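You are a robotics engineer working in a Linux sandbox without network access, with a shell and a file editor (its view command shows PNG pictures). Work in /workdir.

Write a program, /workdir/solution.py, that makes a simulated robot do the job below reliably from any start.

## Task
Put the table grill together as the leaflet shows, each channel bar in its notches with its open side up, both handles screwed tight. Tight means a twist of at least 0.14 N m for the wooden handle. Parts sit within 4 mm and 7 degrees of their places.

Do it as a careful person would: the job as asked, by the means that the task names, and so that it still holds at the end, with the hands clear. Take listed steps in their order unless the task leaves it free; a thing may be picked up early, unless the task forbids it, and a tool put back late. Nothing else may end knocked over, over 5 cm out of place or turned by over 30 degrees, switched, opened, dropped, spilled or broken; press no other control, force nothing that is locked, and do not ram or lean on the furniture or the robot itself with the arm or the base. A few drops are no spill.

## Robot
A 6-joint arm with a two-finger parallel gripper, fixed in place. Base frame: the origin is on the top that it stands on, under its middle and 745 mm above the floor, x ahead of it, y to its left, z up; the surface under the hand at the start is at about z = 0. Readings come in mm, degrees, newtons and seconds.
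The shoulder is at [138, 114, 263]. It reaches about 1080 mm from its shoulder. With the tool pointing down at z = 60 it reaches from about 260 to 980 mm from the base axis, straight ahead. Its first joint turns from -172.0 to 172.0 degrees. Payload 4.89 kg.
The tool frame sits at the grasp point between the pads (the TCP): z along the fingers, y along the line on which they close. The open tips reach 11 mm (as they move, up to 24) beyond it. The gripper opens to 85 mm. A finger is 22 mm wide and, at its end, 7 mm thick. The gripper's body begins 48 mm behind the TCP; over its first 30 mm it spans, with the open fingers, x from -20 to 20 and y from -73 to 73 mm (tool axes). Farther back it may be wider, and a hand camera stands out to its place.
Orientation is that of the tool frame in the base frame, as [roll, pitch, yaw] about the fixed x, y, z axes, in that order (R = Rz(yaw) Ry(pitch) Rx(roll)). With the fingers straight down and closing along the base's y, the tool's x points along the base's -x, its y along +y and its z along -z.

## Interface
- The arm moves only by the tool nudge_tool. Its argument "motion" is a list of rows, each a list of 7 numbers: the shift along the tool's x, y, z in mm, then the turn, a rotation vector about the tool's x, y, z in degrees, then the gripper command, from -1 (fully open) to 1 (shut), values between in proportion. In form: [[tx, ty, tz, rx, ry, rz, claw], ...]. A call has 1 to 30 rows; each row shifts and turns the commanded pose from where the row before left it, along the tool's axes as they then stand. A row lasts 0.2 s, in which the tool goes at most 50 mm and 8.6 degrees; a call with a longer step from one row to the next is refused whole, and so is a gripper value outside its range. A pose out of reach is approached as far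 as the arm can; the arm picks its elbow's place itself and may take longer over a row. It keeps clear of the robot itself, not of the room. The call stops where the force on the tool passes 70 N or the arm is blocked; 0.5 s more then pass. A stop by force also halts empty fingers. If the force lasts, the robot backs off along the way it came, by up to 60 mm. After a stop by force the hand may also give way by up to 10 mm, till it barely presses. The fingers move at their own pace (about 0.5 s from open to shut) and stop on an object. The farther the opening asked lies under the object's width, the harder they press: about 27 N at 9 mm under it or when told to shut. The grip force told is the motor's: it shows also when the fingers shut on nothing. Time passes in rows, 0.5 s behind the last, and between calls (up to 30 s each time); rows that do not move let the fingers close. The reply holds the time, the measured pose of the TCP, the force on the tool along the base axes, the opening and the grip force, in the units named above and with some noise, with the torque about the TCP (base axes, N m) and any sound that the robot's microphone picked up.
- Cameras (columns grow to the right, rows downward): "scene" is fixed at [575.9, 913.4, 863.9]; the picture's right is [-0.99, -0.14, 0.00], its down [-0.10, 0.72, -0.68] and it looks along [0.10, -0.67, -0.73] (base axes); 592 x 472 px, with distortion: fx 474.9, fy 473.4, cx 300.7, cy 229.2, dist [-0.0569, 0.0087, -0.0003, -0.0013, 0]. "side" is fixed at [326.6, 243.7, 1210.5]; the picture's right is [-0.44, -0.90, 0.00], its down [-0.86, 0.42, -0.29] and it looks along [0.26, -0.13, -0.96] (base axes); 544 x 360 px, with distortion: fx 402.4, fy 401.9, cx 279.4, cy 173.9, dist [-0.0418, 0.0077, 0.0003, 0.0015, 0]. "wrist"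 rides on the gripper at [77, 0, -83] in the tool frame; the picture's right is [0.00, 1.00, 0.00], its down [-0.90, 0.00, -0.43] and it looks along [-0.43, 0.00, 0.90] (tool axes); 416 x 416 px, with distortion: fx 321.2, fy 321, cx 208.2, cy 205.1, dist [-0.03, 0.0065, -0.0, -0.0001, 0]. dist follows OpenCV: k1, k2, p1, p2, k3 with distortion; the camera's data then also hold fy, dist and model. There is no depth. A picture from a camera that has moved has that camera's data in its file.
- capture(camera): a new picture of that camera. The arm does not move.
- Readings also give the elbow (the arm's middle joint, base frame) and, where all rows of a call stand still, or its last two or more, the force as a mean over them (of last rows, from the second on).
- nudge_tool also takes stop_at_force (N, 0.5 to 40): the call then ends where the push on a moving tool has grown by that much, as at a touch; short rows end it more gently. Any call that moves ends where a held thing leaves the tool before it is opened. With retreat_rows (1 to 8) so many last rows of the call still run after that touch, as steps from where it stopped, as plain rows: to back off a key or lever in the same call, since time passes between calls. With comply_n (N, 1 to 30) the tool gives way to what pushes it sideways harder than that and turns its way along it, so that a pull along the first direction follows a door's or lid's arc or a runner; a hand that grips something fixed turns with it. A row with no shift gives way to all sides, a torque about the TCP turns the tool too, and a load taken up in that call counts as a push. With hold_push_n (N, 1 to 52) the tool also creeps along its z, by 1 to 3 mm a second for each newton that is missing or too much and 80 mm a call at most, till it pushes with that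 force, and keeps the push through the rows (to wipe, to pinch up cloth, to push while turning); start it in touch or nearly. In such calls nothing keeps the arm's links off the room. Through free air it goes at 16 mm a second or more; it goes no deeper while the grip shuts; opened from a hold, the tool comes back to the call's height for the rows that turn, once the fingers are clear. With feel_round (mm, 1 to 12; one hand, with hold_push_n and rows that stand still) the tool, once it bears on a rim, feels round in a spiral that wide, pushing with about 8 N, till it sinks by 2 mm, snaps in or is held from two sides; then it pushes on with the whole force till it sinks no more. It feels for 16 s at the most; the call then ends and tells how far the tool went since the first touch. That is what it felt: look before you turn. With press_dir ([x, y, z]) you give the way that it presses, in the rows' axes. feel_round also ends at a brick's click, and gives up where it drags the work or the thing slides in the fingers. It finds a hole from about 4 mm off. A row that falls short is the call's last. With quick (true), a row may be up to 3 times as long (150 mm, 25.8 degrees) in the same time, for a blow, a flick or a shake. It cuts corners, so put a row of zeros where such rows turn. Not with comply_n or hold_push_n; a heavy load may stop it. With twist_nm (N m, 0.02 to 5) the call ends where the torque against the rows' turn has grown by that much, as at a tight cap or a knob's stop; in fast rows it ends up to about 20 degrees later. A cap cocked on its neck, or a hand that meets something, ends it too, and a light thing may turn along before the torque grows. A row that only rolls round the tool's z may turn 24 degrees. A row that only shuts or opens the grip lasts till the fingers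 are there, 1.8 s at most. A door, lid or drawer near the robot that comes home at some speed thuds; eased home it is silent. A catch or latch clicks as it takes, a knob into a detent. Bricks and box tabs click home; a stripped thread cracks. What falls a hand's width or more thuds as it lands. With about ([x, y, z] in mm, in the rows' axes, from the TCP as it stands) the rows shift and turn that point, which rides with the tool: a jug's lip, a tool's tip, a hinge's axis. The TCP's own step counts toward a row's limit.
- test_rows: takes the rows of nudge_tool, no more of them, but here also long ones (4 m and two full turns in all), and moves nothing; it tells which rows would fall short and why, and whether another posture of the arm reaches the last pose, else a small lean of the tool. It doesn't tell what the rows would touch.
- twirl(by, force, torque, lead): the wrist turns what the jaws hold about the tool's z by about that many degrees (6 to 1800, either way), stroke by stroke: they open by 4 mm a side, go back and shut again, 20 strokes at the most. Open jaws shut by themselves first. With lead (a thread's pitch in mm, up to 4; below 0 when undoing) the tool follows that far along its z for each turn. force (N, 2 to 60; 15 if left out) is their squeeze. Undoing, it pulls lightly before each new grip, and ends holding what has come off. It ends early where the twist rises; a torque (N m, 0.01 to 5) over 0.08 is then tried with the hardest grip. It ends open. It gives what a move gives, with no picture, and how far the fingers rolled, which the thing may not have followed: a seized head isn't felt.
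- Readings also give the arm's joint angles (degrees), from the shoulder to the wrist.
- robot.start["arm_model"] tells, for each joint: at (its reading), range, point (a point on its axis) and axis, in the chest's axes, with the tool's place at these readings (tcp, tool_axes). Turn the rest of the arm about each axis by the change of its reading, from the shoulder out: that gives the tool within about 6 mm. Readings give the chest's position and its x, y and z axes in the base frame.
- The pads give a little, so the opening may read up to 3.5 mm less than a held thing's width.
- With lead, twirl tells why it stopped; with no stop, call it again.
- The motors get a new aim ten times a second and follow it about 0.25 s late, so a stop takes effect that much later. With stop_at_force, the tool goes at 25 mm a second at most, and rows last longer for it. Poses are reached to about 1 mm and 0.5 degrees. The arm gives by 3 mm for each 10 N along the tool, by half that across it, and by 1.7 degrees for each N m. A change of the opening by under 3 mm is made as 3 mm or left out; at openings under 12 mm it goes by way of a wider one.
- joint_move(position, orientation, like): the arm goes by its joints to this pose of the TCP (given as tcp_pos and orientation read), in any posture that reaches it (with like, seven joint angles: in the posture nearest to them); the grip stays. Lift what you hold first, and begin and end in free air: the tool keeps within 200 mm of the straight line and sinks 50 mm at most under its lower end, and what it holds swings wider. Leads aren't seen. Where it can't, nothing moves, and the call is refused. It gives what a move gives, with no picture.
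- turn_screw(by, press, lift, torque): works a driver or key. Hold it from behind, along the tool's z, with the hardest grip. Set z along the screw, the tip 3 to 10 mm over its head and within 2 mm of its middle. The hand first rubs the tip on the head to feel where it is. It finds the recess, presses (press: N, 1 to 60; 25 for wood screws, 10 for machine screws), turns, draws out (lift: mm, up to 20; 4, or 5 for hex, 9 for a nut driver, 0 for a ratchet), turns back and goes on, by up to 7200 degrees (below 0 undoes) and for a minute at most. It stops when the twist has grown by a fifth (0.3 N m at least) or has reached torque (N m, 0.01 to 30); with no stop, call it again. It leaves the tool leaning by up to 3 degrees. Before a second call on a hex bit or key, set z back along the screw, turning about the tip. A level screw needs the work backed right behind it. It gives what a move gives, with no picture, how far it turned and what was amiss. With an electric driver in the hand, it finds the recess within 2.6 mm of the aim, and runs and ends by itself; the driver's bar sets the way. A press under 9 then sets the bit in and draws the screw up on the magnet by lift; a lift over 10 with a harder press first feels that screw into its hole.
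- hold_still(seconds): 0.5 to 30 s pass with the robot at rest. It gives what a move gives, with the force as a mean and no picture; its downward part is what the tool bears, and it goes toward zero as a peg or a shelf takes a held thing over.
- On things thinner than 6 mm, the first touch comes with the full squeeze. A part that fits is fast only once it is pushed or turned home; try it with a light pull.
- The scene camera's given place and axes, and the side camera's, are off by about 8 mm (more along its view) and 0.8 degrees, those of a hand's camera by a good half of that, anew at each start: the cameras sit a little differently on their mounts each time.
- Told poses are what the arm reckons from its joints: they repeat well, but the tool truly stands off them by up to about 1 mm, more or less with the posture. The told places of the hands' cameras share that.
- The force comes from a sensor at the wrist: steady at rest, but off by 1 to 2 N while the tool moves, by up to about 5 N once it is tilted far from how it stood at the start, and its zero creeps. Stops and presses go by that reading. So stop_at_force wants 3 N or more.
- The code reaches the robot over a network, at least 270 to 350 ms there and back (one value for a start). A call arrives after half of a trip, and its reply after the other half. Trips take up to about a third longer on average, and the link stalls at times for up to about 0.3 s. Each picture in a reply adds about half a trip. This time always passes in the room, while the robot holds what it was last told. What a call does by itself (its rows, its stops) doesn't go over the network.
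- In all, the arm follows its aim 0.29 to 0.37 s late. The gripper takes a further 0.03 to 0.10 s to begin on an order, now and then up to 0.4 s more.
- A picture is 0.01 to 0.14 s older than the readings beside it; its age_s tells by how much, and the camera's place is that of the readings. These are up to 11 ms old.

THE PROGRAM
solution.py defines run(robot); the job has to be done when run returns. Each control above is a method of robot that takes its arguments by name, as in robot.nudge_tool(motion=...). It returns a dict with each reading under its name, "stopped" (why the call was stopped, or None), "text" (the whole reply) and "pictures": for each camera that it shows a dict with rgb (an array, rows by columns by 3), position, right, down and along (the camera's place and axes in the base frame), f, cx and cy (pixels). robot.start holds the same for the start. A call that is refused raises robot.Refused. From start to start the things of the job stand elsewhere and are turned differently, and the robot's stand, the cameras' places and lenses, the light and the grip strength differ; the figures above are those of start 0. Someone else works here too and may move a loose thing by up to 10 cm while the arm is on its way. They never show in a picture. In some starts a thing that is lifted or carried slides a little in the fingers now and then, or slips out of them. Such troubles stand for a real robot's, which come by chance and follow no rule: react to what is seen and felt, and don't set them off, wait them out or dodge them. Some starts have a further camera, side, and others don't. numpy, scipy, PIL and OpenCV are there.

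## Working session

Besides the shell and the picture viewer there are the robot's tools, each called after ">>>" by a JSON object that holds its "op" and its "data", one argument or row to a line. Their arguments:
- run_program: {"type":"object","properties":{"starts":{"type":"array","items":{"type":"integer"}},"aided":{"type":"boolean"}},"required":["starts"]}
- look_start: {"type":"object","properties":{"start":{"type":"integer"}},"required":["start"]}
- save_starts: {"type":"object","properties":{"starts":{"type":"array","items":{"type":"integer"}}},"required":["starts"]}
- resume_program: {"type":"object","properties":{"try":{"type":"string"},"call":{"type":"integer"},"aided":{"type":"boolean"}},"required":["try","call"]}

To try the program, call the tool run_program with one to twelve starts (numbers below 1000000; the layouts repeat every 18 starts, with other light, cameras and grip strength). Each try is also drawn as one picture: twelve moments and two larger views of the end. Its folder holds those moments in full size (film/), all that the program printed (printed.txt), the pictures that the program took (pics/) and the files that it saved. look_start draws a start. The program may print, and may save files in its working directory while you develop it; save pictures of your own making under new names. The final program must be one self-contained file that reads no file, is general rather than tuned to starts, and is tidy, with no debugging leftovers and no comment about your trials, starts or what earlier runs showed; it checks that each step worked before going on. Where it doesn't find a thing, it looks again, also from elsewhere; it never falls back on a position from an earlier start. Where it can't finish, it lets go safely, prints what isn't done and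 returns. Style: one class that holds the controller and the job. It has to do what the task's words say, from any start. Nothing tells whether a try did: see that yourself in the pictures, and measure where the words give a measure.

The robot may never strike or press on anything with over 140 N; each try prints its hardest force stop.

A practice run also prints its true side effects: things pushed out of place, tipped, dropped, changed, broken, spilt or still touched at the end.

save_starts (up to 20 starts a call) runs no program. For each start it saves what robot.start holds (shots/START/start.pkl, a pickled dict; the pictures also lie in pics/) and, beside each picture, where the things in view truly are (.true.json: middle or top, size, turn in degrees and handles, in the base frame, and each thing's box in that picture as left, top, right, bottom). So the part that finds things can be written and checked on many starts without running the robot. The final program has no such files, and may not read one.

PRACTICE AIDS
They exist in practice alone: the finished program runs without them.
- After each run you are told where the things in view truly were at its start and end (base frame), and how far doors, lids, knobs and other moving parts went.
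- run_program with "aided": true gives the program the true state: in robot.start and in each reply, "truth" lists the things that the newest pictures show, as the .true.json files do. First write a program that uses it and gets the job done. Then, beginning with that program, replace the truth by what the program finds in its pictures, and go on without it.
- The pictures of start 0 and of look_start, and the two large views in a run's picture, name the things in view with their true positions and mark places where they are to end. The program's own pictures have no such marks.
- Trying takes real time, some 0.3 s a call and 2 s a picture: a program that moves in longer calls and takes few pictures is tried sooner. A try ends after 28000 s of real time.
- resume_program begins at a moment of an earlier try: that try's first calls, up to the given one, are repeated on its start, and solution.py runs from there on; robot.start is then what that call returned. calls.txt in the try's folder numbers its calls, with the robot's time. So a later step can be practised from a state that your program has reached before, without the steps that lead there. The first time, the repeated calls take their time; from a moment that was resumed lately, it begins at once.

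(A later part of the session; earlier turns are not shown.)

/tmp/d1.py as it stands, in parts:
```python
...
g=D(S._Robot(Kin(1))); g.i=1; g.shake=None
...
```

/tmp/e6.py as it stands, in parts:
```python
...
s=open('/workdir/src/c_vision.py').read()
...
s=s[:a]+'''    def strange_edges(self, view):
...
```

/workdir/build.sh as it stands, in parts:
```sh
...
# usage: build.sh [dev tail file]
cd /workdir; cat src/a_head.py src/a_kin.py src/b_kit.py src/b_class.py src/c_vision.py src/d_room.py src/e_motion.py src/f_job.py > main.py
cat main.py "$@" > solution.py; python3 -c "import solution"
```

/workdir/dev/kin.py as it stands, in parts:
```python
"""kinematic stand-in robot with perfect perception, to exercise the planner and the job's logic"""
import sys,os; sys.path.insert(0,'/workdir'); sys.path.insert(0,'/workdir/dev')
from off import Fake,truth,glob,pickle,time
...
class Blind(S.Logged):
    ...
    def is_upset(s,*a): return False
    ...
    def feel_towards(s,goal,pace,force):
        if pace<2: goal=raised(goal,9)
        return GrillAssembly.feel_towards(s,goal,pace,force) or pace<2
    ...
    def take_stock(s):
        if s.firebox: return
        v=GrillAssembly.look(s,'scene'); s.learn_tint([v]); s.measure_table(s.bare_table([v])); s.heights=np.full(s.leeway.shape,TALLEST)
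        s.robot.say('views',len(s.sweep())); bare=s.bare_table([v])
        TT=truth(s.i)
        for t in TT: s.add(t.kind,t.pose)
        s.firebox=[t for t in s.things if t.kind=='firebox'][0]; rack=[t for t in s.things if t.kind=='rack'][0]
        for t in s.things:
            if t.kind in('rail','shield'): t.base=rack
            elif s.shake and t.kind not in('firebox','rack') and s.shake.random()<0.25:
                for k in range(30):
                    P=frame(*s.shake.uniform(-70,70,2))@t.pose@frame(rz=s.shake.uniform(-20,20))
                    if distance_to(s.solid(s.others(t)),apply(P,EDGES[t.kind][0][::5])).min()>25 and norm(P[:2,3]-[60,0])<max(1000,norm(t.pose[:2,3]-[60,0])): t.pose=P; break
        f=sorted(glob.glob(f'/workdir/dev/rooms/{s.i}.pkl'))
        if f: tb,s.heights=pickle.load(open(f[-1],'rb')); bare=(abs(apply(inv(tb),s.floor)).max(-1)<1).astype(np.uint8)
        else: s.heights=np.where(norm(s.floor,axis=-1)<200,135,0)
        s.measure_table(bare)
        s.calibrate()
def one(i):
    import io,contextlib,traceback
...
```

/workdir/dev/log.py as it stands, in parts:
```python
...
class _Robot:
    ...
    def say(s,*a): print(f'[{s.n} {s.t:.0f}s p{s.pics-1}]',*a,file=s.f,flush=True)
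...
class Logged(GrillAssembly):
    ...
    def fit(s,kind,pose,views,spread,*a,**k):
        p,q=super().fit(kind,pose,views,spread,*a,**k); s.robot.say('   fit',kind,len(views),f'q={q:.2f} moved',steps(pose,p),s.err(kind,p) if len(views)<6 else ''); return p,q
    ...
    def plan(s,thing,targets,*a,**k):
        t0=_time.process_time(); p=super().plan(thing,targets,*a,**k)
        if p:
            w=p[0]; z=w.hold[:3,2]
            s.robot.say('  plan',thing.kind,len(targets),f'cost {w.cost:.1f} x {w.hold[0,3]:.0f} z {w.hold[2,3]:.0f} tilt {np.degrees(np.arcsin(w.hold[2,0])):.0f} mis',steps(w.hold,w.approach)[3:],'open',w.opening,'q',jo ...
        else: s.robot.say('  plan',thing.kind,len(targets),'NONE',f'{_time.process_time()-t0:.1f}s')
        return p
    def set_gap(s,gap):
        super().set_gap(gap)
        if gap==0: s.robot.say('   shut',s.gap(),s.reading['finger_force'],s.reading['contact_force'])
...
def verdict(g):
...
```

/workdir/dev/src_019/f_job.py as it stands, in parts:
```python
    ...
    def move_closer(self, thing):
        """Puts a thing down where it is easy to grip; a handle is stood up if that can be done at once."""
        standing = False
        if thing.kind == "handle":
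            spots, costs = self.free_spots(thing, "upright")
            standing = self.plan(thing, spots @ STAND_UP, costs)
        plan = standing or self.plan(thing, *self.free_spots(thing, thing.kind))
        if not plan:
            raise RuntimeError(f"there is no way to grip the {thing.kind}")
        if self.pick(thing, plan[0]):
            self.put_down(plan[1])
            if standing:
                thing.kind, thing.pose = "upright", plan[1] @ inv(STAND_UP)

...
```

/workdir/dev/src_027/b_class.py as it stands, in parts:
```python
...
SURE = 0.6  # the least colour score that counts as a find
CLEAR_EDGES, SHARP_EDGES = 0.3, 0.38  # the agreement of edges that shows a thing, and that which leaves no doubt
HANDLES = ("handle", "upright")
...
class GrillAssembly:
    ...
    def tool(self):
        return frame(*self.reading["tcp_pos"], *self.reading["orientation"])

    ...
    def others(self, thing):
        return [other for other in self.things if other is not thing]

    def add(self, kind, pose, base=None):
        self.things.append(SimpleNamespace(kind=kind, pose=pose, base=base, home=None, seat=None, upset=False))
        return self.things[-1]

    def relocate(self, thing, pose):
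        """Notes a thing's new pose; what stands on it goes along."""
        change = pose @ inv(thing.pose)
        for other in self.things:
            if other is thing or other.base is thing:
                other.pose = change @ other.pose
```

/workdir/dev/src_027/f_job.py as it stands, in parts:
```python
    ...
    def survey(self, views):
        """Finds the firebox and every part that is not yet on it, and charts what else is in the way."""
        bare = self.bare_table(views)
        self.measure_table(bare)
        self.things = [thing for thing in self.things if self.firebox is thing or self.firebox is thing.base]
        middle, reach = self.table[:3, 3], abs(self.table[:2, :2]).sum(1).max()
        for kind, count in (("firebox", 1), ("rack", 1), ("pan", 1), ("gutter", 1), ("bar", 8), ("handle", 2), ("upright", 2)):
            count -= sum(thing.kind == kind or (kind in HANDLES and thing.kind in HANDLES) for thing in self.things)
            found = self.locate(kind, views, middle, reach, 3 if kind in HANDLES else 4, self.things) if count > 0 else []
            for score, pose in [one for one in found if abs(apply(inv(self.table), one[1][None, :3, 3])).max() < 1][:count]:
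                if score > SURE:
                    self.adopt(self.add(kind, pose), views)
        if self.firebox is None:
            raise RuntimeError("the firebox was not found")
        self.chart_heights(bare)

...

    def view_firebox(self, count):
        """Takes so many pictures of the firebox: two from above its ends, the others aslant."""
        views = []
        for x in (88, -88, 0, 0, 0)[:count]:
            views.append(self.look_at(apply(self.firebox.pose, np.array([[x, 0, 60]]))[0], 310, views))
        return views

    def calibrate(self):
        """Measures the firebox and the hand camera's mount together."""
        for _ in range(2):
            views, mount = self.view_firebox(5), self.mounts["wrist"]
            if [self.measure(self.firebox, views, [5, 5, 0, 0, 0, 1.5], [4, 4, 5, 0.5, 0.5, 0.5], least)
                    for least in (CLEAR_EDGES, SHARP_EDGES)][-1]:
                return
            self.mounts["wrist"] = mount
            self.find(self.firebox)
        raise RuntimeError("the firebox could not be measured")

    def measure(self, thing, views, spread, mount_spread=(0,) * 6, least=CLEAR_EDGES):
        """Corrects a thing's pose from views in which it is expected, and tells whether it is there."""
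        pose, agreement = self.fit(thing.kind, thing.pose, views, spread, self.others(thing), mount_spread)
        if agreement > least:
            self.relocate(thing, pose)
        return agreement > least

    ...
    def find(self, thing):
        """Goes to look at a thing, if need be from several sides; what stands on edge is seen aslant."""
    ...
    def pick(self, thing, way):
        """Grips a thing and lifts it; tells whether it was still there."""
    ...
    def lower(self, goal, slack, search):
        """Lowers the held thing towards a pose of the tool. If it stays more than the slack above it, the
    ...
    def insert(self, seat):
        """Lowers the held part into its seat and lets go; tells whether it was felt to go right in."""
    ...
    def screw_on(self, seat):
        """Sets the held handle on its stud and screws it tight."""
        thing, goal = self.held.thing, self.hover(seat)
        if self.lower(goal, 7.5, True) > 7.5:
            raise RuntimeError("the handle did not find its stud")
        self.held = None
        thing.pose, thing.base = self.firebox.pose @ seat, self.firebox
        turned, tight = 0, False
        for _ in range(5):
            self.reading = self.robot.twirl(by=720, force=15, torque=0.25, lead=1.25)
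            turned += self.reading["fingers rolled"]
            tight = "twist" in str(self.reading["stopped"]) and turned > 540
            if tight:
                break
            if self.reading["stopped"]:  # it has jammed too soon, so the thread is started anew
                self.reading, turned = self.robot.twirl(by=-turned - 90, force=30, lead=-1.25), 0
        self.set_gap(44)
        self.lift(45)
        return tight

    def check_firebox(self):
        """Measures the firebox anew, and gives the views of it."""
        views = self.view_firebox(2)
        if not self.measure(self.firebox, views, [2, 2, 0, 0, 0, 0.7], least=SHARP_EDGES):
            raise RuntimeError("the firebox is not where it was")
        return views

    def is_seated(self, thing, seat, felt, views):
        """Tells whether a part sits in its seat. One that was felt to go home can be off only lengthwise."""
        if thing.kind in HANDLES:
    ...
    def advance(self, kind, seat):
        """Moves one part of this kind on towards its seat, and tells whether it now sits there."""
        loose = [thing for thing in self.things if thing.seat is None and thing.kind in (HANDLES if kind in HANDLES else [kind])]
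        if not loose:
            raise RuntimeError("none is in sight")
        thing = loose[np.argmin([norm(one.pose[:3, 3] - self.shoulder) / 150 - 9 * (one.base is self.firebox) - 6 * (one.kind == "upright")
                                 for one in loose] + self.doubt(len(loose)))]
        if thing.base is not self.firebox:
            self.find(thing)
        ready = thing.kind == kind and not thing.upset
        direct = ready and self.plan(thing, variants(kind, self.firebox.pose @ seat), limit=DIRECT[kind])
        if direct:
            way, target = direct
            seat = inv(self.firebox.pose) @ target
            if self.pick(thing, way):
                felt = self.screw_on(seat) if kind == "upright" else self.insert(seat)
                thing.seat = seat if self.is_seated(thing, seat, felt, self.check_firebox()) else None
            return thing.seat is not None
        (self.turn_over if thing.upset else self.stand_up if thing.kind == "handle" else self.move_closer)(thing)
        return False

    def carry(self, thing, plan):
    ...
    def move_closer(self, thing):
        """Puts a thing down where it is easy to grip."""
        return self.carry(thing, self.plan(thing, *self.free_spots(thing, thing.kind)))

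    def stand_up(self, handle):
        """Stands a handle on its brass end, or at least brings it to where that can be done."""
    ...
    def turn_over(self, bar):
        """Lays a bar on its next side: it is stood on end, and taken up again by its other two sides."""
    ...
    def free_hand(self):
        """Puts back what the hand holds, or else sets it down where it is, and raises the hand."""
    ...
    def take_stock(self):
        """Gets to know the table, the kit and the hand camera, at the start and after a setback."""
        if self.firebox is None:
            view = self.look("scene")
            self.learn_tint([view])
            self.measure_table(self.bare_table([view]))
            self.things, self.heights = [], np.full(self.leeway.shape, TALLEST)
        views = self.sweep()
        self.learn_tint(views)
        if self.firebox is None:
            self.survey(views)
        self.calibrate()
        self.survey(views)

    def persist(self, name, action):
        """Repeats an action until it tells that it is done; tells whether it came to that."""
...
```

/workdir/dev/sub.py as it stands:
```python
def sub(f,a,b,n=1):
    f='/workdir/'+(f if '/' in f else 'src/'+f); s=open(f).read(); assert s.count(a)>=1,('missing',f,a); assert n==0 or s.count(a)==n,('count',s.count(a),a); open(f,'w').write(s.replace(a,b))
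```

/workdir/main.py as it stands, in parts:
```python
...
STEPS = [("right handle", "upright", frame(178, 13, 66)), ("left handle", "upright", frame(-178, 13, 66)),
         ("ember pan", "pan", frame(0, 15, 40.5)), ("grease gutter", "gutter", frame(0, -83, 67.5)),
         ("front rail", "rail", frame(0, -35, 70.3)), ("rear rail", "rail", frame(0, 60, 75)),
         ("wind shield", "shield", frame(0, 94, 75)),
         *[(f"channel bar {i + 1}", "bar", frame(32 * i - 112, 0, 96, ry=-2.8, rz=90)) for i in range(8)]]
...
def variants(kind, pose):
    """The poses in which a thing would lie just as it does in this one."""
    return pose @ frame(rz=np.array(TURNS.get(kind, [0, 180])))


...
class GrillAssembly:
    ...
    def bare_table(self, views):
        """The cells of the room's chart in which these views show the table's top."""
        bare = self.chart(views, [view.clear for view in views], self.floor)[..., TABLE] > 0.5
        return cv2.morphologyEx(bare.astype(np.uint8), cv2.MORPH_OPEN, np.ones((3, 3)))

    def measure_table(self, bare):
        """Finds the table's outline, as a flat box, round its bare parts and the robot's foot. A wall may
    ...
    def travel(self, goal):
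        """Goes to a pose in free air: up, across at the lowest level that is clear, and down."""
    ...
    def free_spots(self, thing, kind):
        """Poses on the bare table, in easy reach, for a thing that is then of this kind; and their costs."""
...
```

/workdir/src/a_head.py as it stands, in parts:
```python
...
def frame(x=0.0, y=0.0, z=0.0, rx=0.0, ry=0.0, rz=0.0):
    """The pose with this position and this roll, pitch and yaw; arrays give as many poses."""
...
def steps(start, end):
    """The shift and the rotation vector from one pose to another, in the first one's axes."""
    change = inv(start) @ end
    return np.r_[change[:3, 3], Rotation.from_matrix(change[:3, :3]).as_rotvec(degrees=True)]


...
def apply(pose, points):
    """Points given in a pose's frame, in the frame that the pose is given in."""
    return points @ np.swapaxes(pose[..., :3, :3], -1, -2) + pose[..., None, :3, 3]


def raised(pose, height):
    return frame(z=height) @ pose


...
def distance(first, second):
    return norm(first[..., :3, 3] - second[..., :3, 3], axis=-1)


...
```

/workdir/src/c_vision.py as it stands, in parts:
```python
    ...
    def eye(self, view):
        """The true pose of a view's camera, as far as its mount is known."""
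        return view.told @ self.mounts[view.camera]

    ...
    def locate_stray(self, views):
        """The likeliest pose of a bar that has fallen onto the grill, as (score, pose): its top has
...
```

```bash
cd /workdir && cat > /tmp/e7.py <<'EOF'
import sys,re; sys.path.insert(0,'/workdir/dev')
from sub import sub
sub('b_class.py','''CLEAR_EDGES, SHARP_EDGES =''','''STRAY = 0.3  # the least score of a bar that lies loose on the grill
CLEAR_EDGES, SHARP_EDGES =''')
sub('f_job.py','''        """Finds the firebox and every part that is not yet on it, and charts what else is in the way."""
        bare = self.bare_table(views)
        self.measure_table(bare)
        self.things = [thing for thing in self.things if self.firebox is thing or self.firebox is thing.base]
''','''        """Finds the firebox and every part on the table, and charts what else is in the way."""
        bare = self.bare_table(views)
        self.measure_table(bare)
        self.things = [thing for thing in self.things if self.firebox is thing
                       or (self.firebox is thing.base and (thing.kind != "bar" or thing.seat is not None))]
''')
sub('f_job.py','''    def view_firebox(self, count):''','''    def search_grill(self, views):
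        """Looks on the grill for the bars that are neither in their seats nor on the table."""
        for _ in range(8 - sum(thing.kind == "bar" for thing in self.things)):
            score, pose = self.locate_stray(views)
            if score < STRAY:
                break
            bar = self.add("bar", pose, self.firebox)
            self.measure(bar, views, [10, 1.5, 2, 0, 1.5, 1], least=0)
            bar.upset, bar.home = self.is_upset(bar, views), (self.free_spots(bar, "bar")[0][0], None)

    def view_firebox(self, count):''')
sub('f_job.py','''        """Measures the firebox and the hand camera's mount together."""''','''        """Measures the firebox and the hand camera's mount together, and gives the views of it."""''')
sub('f_job.py','''                    for least in (CLEAR_EDGES, SHARP_EDGES)][-1]:
                return
''','''                    for least in (CLEAR_EDGES, SHARP_EDGES)][-1]:
                return views
''')
sub('f_job.py','''        self.calibrate()
        self.survey(views)
''','''        close_views = self.calibrate()
        self.survey(views)
        self.search_grill(close_views)
''')
sub('f_job.py','''        views = self.view_firebox(2)
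        if not self.measure(self.firebox, views, [2, 2, 0, 0, 0, 0.7], least=SHARP_EDGES):
            raise RuntimeError("the firebox is not where it was")
        return views
''','''        views = self.view_firebox(2)
        pose, agreement = self.fit("firebox", self.firebox.pose, views, [2, 2, 0, 0, 0, 0.7], self.others(self.firebox))
        if agreement < SHARP_EDGES or distance(pose, self.firebox.pose) > 6:
            raise RuntimeError("the firebox is not where it was")
        self.relocate(self.firebox, pose)
        return views
''')
sub('f_job.py','''        if self.lower(goal, 7.5, True) > 7.5:
            raise RuntimeError("the handle did not find its stud")
        self.held = None
        thing.pose, thing.base = self.firebox.pose @ seat, self.firebox
''','''        high = self.lower(goal, 7.5, True) > 7.5
        if high and not self.feel_towards(raised(self.tool(), 20), 4, 10):
            raise RuntimeError("the handle did not find its stud")
        self.held = None
        thing.pose, thing.base = self.firebox.pose @ seat, self.firebox
        if high:  # the thread holds it, so it has slid down between the pads and is gripped anew
            self.set_gap(44)
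            self.feel_towards(raised(goal, 4), 2, 6)
''')
sub('f_job.py','''        (self.turn_over if thing.upset else self.stand_up if thing.kind == "handle" else self.move_closer)(thing)
        return False
''','''        if thing.kind == "handle":
            self.stand_up(thing)
        elif thing.upset and thing.base is None:
            self.turn_over(thing)
        else:
            self.move_closer(thing)
        return False
''')
sub('dev/kin.py','''        s.calibrate()
''','''        s.calibrate()
''')
EOF
python3 /tmp/e7.py
cat > dev/j_stray.py <<'EOF'

def job(g):
    R=np.random.default_rng(int(abs(g.tool()[0,3]*1000+g.tool()[1,3]*10))); out=[]
    g.persist('ready',g.gather)
    for name,kind,seat in STEPS[2:]:
        if kind=='bar':
            try:
                if g.lost: g.free_hand(); g.take_stock(); g.lost=False
                t=min([t for t in g.things if t.kind=='bar' and t.seat is None],key=lambda t:norm(t.pose[:3,3]-g.shoulder)); g.find(t)
                near=R.random()<.5; w=[6,8,5] if near else [50,25,25]
                T=frame(np.clip(seat[0,3]+R.normal(0,w[0]),-120,120),R.normal(0,w[1])-5,R.uniform(170,215))@frame(rz=90+R.normal(0,w[2]),ry=R.normal(0,10))
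                p=g.plan(t,variants('bar',g.firebox.pose@T))
                if p and g.pick(t,p[0]):
                    g.travel(p[1]@g.held.grasp); g.held=None; g.set_gap(40); g.lost=True; g.robot.say('DROPPED',steps(np.eye(4),T))
                    g.robot.hold_still(seconds=2); g.free_hand(); g.take_stock(); g.lost=False
                    S=[t for t in g.things if t.kind=='bar' and t.base is g.firebox and t.seat is None]
                    g.robot.say('STRAY',[(steps(g.firebox.pose,t.pose).round(),t.upset) for t in S]); out.append('S'*len(S)+'u'*sum(t.upset for t in S)+str(sum(t.kind=='bar' for t in g.things)))
            except Exception as e: out.append(str(e)[:20]); g.lost=True; g.robot.say(_tb.format_exc())
        if not g.persist(name[-5:],partial(g.advance,kind,seat)): break
    g.persist('review',g.review); print(out); verdict(g)
ATTEMPTS=9
EOF
cat >> dev/log.py <<'EOF'
def _ls(s,v,_b=Logged.locate_stray):
    r=_b(s,v); s.robot.say('  stray',round(r[0],2),steps(s.firebox.pose,r[1]).round()); return r
Logged.locate_stray=_ls
def _sg(s,v,_b=Logged.search_grill):
    _b(s,v); T=[t for e in s.robot.views[-5:] for t in e['truth'] or [] if t['name']=='channel bar' and t['centre'][2]>12]
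    T={tuple(t['centre']):t for t in T if all(norm(apply(u.pose,np.array([[0,0,8.]]))[0]-t['centre'])>6 for u in s.things if u.kind=='bar' and u.seat is not None)}
    for t in T.values(): s.robot.say('  TRUE stray',apply(inv(s.firebox.pose),np.array([t['centre']],float))[0].round(),'tilt',t['tilt'],[(steps(u.pose@frame(z=8),frame(*t['centre']))[:3].round(1),u.upset) for u in s.things if u.kind=='bar' and u.base is s.firebox and u.seat is None])
Logged.search_grill=_sg
EOF
sed -i "s/if not len(g.near)//" dev/kin.py; ./build.sh dev/log.py dev/j_stray.py
```

```text
(no output)
```

>>> {"op": "run_program", "data": {
  "starts": [58,60,63,67],
  "aided": true
}}

```text
start 58: the program ran to its end; ended at 2447 s after 1460 calls; force stops 0; side effects: none; picture: runs/028_start58/film.png
truly, at the start (base frame, mm): table grill firebox middle [550.0, -280.0, 51.0], turned -180.0 degrees; ember pan middle [81.0, -362.0, 21.0], turned -50.0 degrees; grease gutter middle [605.0, -2.0, 9.0], turned 133.0 degrees; notched rail middle [314.0, -319.0, 26.0], turned -93.0 degrees; notched rail middle [272.0, -317.0, 26.0], turned -93.0 degrees; wind shield middle [230.0, -315.0, 49.0], turned -93.0 degrees; channel bar middle [895.0, -215.0, 8.0], turned -90.0 degrees; channel bar middle [638.0, -501.0, 8.0], turned -177.0 degrees; channel bar middle [882.0, -285.0, 8.0], turned 88.0 degrees; channel bar middle [825.0, 4.0, 8.0], turned 163.0 degrees; channel bar middle [934.0, -342.0, 8.0], turned 82.0 degrees; channel bar middle [758.0, -509.0, 8.0], turned 94.0 degrees; channel bar middle [925.0, -416.0, 8.0], turned -92.0 degrees; channel bar middle [954.0, -549.0, 8.0], turned -167.0 degrees; wooden handle middle [745.0, -106.0, 14.0], turned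 -97.0 degrees; wooden handle middle [426.0, -30.0, 14.0], turned 37.0 degrees
truly, at the end (base frame, mm): table grill firebox middle [550.0, -280.0, 51.0], turned -180.0 degrees; ember pan middle [550.0, -296.0, 61.0], turned 0.0 degrees; grease gutter middle [551.0, -197.0, 77.0], turned -180.0 degrees; notched rail middle [551.0, -340.0, 92.0], turned 0.0 degrees; notched rail middle [549.0, -245.0, 87.0], turned 0.0 degrees; wind shield middle [551.0, -374.0, 116.0], turned 0.0 degrees; channel bar middle [894.0, -215.0, 8.0], turned -90.0 degrees; channel bar middle [582.0, -540.0, 8.0], turned -180.0 degrees; channel bar middle [882.0, -285.0, 8.0], turned 88.0 degrees; channel bar middle [823.0, 5.0, 8.0], turned 163.0 degrees; channel bar middle [934.0, -342.0, 8.0], turned 82.0 degrees; channel bar middle [758.0, -510.0, 8.0], turned 94.0 degrees; channel bar middle [925.0, -417.0, 8.0], turned -91.0 degrees; channel bar middle [657.0, -258.0, 106.0], turned 162.0 degrees; wooden handle middle [745.0, -106.0, 14.0], turned -97.0 degrees; wooden handle middle [426.0, -30.0, 14.0], turned 37.0 degrees
hield: it does not go in
bar 1: it does not go in
bar 1: it does not go in
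bar 1: it does not go in
bar 1: it does not go in
bar 1: it does not go in
bar 1: it does not go in
bar 1: it slipped out of the fingers
bar 1: it does not go in
['7']
VERDICT ['right handle [ -54. -263.  -79.] t91', 'left handle [ -17. -187.  -79.] t91', 'channel bar 1 [  5. -22.   2.] t17', 'channel bar 2 [-27. -22.   2.] t17'] 10 worst 1.1

start 60: the program ran to its end; ended at 3195 s after 1946 calls; force stops 0; side effects: none; picture: runs/028_start60/film.png
truly, at the start (base frame, mm): table grill firebox middle [497.0, -320.0, 51.0], turned 179.0 degrees; ember pan middle [33.0, -347.0, 21.0], turned -90.0 degrees; grease gutter middle [481.0, -164.0, 9.0], turned -180.0 degrees; notched rail middle [259.0, -399.0, 26.0], turned -94.0 degrees; notched rail middle [218.0, -396.0, 26.0], turned -94.0 degrees; wind shield middle [176.0, -393.0, 49.0], turned -94.0 degrees; channel bar middle [806.0, -274.0, 8.0], turned 118.0 degrees; channel bar middle [788.0, -114.0, 8.0], turned 109.0 degrees; channel bar middle [721.0, -671.0, 8.0], turned -71.0 degrees; channel bar middle [938.0, -247.0, 8.0], turned -166.0 degrees; channel bar middle [886.0, -396.0, 8.0], turned -101.0 degrees; channel bar middle [805.0, -446.0, 8.0], turned 91.0 degrees; channel bar middle [568.0, -551.0, 8.0], turned 23.0 degrees; channel bar middle [710.0, -553.0, 8.0], turned -74.0 degrees; wooden handle middle [753.0, -379.0, 14.0], turned -76.0 degrees; wooden handle middle [441.0, -77.0, 14.0], turned 130.0 degrees
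truly, at the end (base frame, mm): table grill firebox middle [497.0, -320.0, 51.0], turned 179.0 degrees; ember pan middle [497.0, -335.0, 61.0], turned -1.0 degrees; grease gutter middle [499.0, -237.0, 77.0], turned -1.0 degrees; notched rail middle [497.0, -380.0, 92.0], turned -1.0 degrees; notched rail middle [498.0, -285.0, 87.0], turned 0.0 degrees; wind shield middle [497.0, -414.0, 116.0], turned 0.0 degrees; channel bar middle [611.0, -320.0, 104.0], turned 179.0 degrees; channel bar middle [628.0, -160.0, 55.0], turned 150.0 degrees; channel bar middle [721.0, -671.0, 8.0], turned -71.0 degrees; channel bar middle [938.0, -245.0, 8.0], turned -166.0 degrees; channel bar middle [886.0, -396.0, 8.0], turned -100.0 degrees; channel bar middle [805.0, -450.0, 8.0], turned 92.0 degrees; channel bar middle [579.0, -320.0, 104.0], turned 179.0 degrees; channel bar middle [523.0, -311.0, 107.0], turned -160.0 degrees; wooden handle middle [753.0, -379.0, 14.0], turned -76.0 degrees; wooden handle middle [441.0, -77.0, 14.0], turned 130.0 degrees
bar 1: it does not go in
bar 1: the fingers did not shut on it
bar 3: it does not go in
bar 3: it does not go in
bar 3: it does not go in
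bar 3: it does not go in
bar 3: it does not go in
bar 3: it does not go in
bar 3: it does not go in
bar 3: it does not go in
bar 3: it does not go in
['7', 'S7', '6']
VERDICT ['right handle [-118. -255.  -79.] t91', 'left handle [-79.  42. -79.] t91', 'channel bar 3 [22. -9.  3.] t36', 'channel bar 4 [-10.  -9.   3.] t36'] 8 worst 2.5

start 63: the program ran to its end; ended at 3114 s after 1913 calls; force stops 0; side effects: none; picture: runs/028_start63/film.png
truly, at the start (base frame, mm): table grill firebox middle [400.0, -330.0, 51.0], turned -180.0 degrees; ember pan middle [-63.0, -356.0, 21.0], turned -68.0 degrees; grease gutter middle [494.0, -43.0, 9.0], turned -9.0 degrees; notched rail middle [172.0, -393.0, 26.0], turned -90.0 degrees; notched rail middle [130.0, -394.0, 26.0], turned -90.0 degrees; wind shield middle [88.0, -394.0, 49.0], turned -90.0 degrees; channel bar middle [846.0, -151.0, 8.0], turned 170.0 degrees; channel bar middle [724.0, -264.0, 8.0], turned -70.0 degrees; channel bar middle [732.0, -332.0, 8.0], turned -87.0 degrees; channel bar middle [755.0, -390.0, 8.0], turned -80.0 degrees; channel bar middle [745.0, -441.0, 8.0], turned -90.0 degrees; channel bar middle [757.0, -485.0, 8.0], turned -89.0 degrees; channel bar middle [744.0, -647.0, 8.0], turned 158.0 degrees; channel bar middle [495.0, -630.0, 8.0], turned 124.0 degrees; wooden handle middle [309.0, -165.0, 14.0], turned -98.0 degrees; wooden handle middle [426.0, -134.0, 14.0], turned 98.0 degrees
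truly, at the end (base frame, mm): table grill firebox middle [400.0, -330.0, 51.0], turned 180.0 degrees; ember pan middle [399.0, -344.0, 61.0], turned 0.0 degrees; grease gutter middle [401.0, -246.0, 77.0], turned 0.0 degrees; notched rail middle [401.0, -390.0, 92.0], turned 0.0 degrees; notched rail middle [401.0, -295.0, 87.0], turned 0.0 degrees; wind shield middle [400.0, -424.0, 116.0], turned 0.0 degrees; channel bar middle [851.0, -152.0, 8.0], turned 171.0 degrees; channel bar middle [513.0, -326.0, 104.0], turned 179.0 degrees; channel bar middle [481.0, -328.0, 104.0], turned 180.0 degrees; channel bar middle [420.0, -312.0, 108.0], turned 0.0 degrees; channel bar middle [745.0, -445.0, 8.0], turned -89.0 degrees; channel bar middle [757.0, -486.0, 8.0], turned -88.0 degrees; channel bar middle [744.0, -647.0, 8.0], turned 158.0 degrees; channel bar middle [449.0, -329.0, 104.0], turned 0.0 degrees; wooden handle middle [309.0, -165.0, 14.0], turned -98.0 degrees; wooden handle middle [426.0, -134.0, 14.0], turned 98.0 degrees
part of the table was not seen: no place to look from
bar 1: it does not go in
bar 4: it does not go in
bar 4: it does not go in
bar 4: it does not go in
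bar 4: it does not go in
bar 4: it does not go in
bar 4: it does not go in
bar 4: it does not go in
bar 4: it does not go in
bar 4: it does not go in
['7', 'S8', 'S8', '7']
VERDICT ['right handle [ -87. -178.  -79.] t91', 'left handle [ 152. -209.  -79.] t91', 'channel bar 1 [-1. -4.  0.] t3', 'channel bar 4 [ -4. -18.   4.] t47'] 8 worst 1.9

start 67: the program ran to its end; ended at 3822 s after 2368 calls; force stops 0; side effects: none; picture: runs/028_start67/film.png
truly, at the start (base frame, mm): table grill firebox middle [444.0, -351.0, 51.0], turned -180.0 degrees; ember pan middle [-8.0, -344.0, 21.0], turned -74.0 degrees; grease gutter middle [359.0, -183.0, 9.0], turned -173.0 degrees; notched rail middle [207.0, -414.0, 26.0], turned -97.0 degrees; notched rail middle [165.0, -409.0, 26.0], turned -97.0 degrees; wind shield middle [124.0, -404.0, 49.0], turned -97.0 degrees; channel bar middle [825.0, -316.0, 8.0], turned 122.0 degrees; channel bar middle [668.0, -120.0, 8.0], turned 57.0 degrees; channel bar middle [684.0, -289.0, 8.0], turned 14.0 degrees; channel bar middle [884.0, -521.0, 8.0], turned -78.0 degrees; channel bar middle [740.0, -445.0, 8.0], turned -107.0 degrees; channel bar middle [695.0, -710.0, 8.0], turned -130.0 degrees; channel bar middle [576.0, -553.0, 8.0], turned 88.0 degrees; channel bar middle [833.0, -589.0, 8.0], turned -81.0 degrees; wooden handle middle [486.0, -98.0, 14.0], turned 101.0 degrees; wooden handle middle [376.0, -20.0, 14.0], turned 73.0 degrees
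truly, at the end (base frame, mm): table grill firebox middle [444.0, -351.0, 51.0], turned -180.0 degrees; ember pan middle [444.0, -366.0, 61.0], turned 0.0 degrees; grease gutter middle [443.0, -269.0, 77.0], turned 0.0 degrees; notched rail middle [443.0, -411.0, 92.0], turned 0.0 degrees; notched rail middle [443.0, -316.0, 87.0], turned 0.0 degrees; wind shield middle [444.0, -445.0, 116.0], turned 0.0 degrees; channel bar middle [428.0, -351.0, 104.0], turned -180.0 degrees; channel bar middle [556.0, -350.0, 104.0], turned 0.0 degrees; channel bar middle [524.0, -349.0, 104.0], turned 0.0 degrees; channel bar middle [363.0, -350.0, 104.0], turned 0.0 degrees; channel bar middle [460.0, -351.0, 104.0], turned -180.0 degrees; channel bar middle [395.0, -351.0, 104.0], turned 180.0 degrees; channel bar middle [491.0, -351.0, 104.0], turned -180.0 degrees; channel bar middle [206.0, -400.0, 23.0], turned 92.0 degrees; wooden handle middle [486.0, -98.0, 14.0], turned 101.0 degrees; wooden handle middle [376.0, -20.0, 14.0], turned 73.0 degrees
bar 1: it does not go in
bar 4: it does not go in
bar 5: it does not go in
bar 8: none is in sight
bar 8: none is in sight
bar 8: none is in sight
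bar 8: none is in sight
bar 8: none is in sight
bar 8: none is in sight
bar 8: none is in sight
bar 8: none is in sight
bar 8: none is in sight
['7', 'Su8', 'S8', '7', '7', 'S8', '7', 'min() iterable argum']
VERDICT ['right handle [-220. -266.  -79.] t91', 'left handle [ 136. -266.  -79.] t91', 'channel bar 8 [-31.  -1.   0.] t3'] 3 worst 1.6
```

```bash
cd /workdir; for s in 58 60 63 67; do echo == $s; grep -E "DROPPED| stray" runs/028_start$s/log.txt | sed -E 's/  +/ /g; s/array//g; s/^\[[0-9]+ [0-9]+s /[/; s/\. / /g; s/\.\]/]/g' | cut -c1-110 | awk '{k=$0; sub(/^\[p[0-9]+\] /,"",k); if(!(k in seen)){seen[k]=1; print}}' | head -${N:-16}; done
```

```text
== 58
[p67] DROPPED [-113.9 0.1 207.8 0.6 -0.5 93.2]
[p83] stray 0.22 [ 0 -112 18 -0 -0 -0]
[p83] TRUE stray [-105 -18 107] tilt 42 []
[p105] stray 0.15 [ -37 -113 18 0 -0 2]
[p105] TRUE stray [-105 -19 107] tilt 42 []
[p129] stray 0.16 [ 20 -30 104 -0 -0 -0]
[p129] TRUE stray [-105 -19 107] tilt 39 []
[p151] stray 0.12 [-89 -9 106 2 -3 69]
[p151] TRUE stray [-106 -20 107] tilt 34 []
[p173] stray 0.15 [ -20 -114 18 0 -0 0]
[p173] TRUE stray [-107 -20 106] tilt 21 []
[p195] stray 0.14 [-106 -8 99 5 -7 72]
[p195] TRUE stray [-107 -21 107] tilt 17 []
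[p217] stray 0.16 [ -2 -90 86 0 -0 179]
[p217] TRUE stray [-107 -21 106] tilt 17 []
[p235] stray 0.19 [ -20 -114 18 0 -0 -0]
== 60
[p43] DROPPED [-120 -45.6 200.4 -3.9 1.8 128.9]
[p59] stray 0.13 [-118 -68 97 15 -9 119]
[p59] TRUE stray [-117 -69 103] tilt 16 []
[p81] stray 0.15 [-118 -74 94 16 -10 113]
[p81] TRUE stray [-119 -72 102] tilt 16 []
[p99] stray 0.22 [ 20 -114 18 0 -0 0]
[p115] DROPPED [-82.4 2 173.4 6.7 -4.8 108.2]
[p131] stray 0.33 [-76 6 107 2 -2 100]
[p131] stray 0.12 [-21 -27 116 12 -0 178]
[p131] TRUE stray [-128 -161 56] tilt 54 [(([-155.3, 80.1, -50.9]), False)]
[p131] TRUE stray [-77 3 114] tilt 3 [(([-0.8, 0.1, -1.4]), False)]
[p137] DROPPED [-36.3 -9.1 171 -11.5 6.1 124 ]
[p153] stray 0.18 [-35 -15 107 7 -4 114]
[p153] TRUE stray [-129 -160 56] tilt 54 []
[p153] TRUE stray [-27 -13 109] tilt 43 []
[p175] stray 0.17 [-31 -14 106 3 -2 114]
== 63
[p43] DROPPED [-120 5.3 200.3 -12.2 10.2 99.6]
[p59] stray 0.28 [-104 -1 101 6 -7 79]
[p59] TRUE stray [-108 -13 106] tilt 9 []
[p81] stray 0.32 [-104 -1 101 6 -7 79]
[p81] TRUE stray [-108 -14 106] tilt 9 [(([-0.3, 1.9, -0.7]), False)]
[p87] DROPPED [-83 -7.2 210.6 5.1 -7.7 67.4]
[p103] stray 0.33 [-80 -20 96 3 -3 90]
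[p103] TRUE stray [-81 -11 103] tilt 3 [(([ 0.9, 1.7, -2.1]), False)]
[p109] DROPPED [-25.8 -49.3 203.9 2.4 -9.3 28.8]
[p125] stray 0.33 [-16 -60 92 6 -6 90]
[p125] TRUE stray [-17 -50 100] tilt 7 [(([ 0.8, 1.5, -0.4]), False)]
[p131] DROPPED [ -5.8 -5.9 186.3 -0.7 0.7 89.9]
[p147] stray 0.13 [-24 -23 105 3 -3 96]
[p147] TRUE stray [-19 -13 108] tilt 41 []
[p169] stray 0.12 [-16 -3 105 4 -3 99]
[p169] TRUE stray [-21 -15 108] tilt 47 []
== 67
[p43] DROPPED [-93.5 -52.3 209.6 -15.2 15.9 86.4]
[p59] stray 0.29 [-116 -65 90 6 -7 82]
[p59] TRUE stray [-116 -63 99] tilt 89 []
[p81] stray 0.31 [-116 -65 90 6 -7 82]
[p81] TRUE stray [-116 -63 99] tilt 89 [(([-0.1, -0 , -0.2]), True)]
[p98] DROPPED [-71.5 5.5 170.4 15.4 -15.6 88.3]
[p114] stray 0.44 [-80 2 97 3 -3 88]
[p114] TRUE stray [-80 4 105] tilt 90 [(([-0 , 0.8, -0.5]), True)]
[p131] DROPPED [-19.5 28.3 170.6 -3 3.9 74.3]
[p147] stray 0.38 [-21 5 107 2 -2 76]
[p147] TRUE stray [-23 -1 114] tilt 3 [(([0.2, 0.8, 0.1]), False)]
[p153] DROPPED [-28.5 -11.7 179.2 11.4 -7 116.8]
[p169] stray 0.18 [-12 0 101 6 -6 90]
[p169] TRUE stray [-16 -12 105] tilt 24 []
[p191] stray 0.35 [-16 -20 96 3 -3 90]
[p191] TRUE stray [-17 -12 103] tilt 3 [(([-0.4, 1.4, -0.5]), False)]
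```

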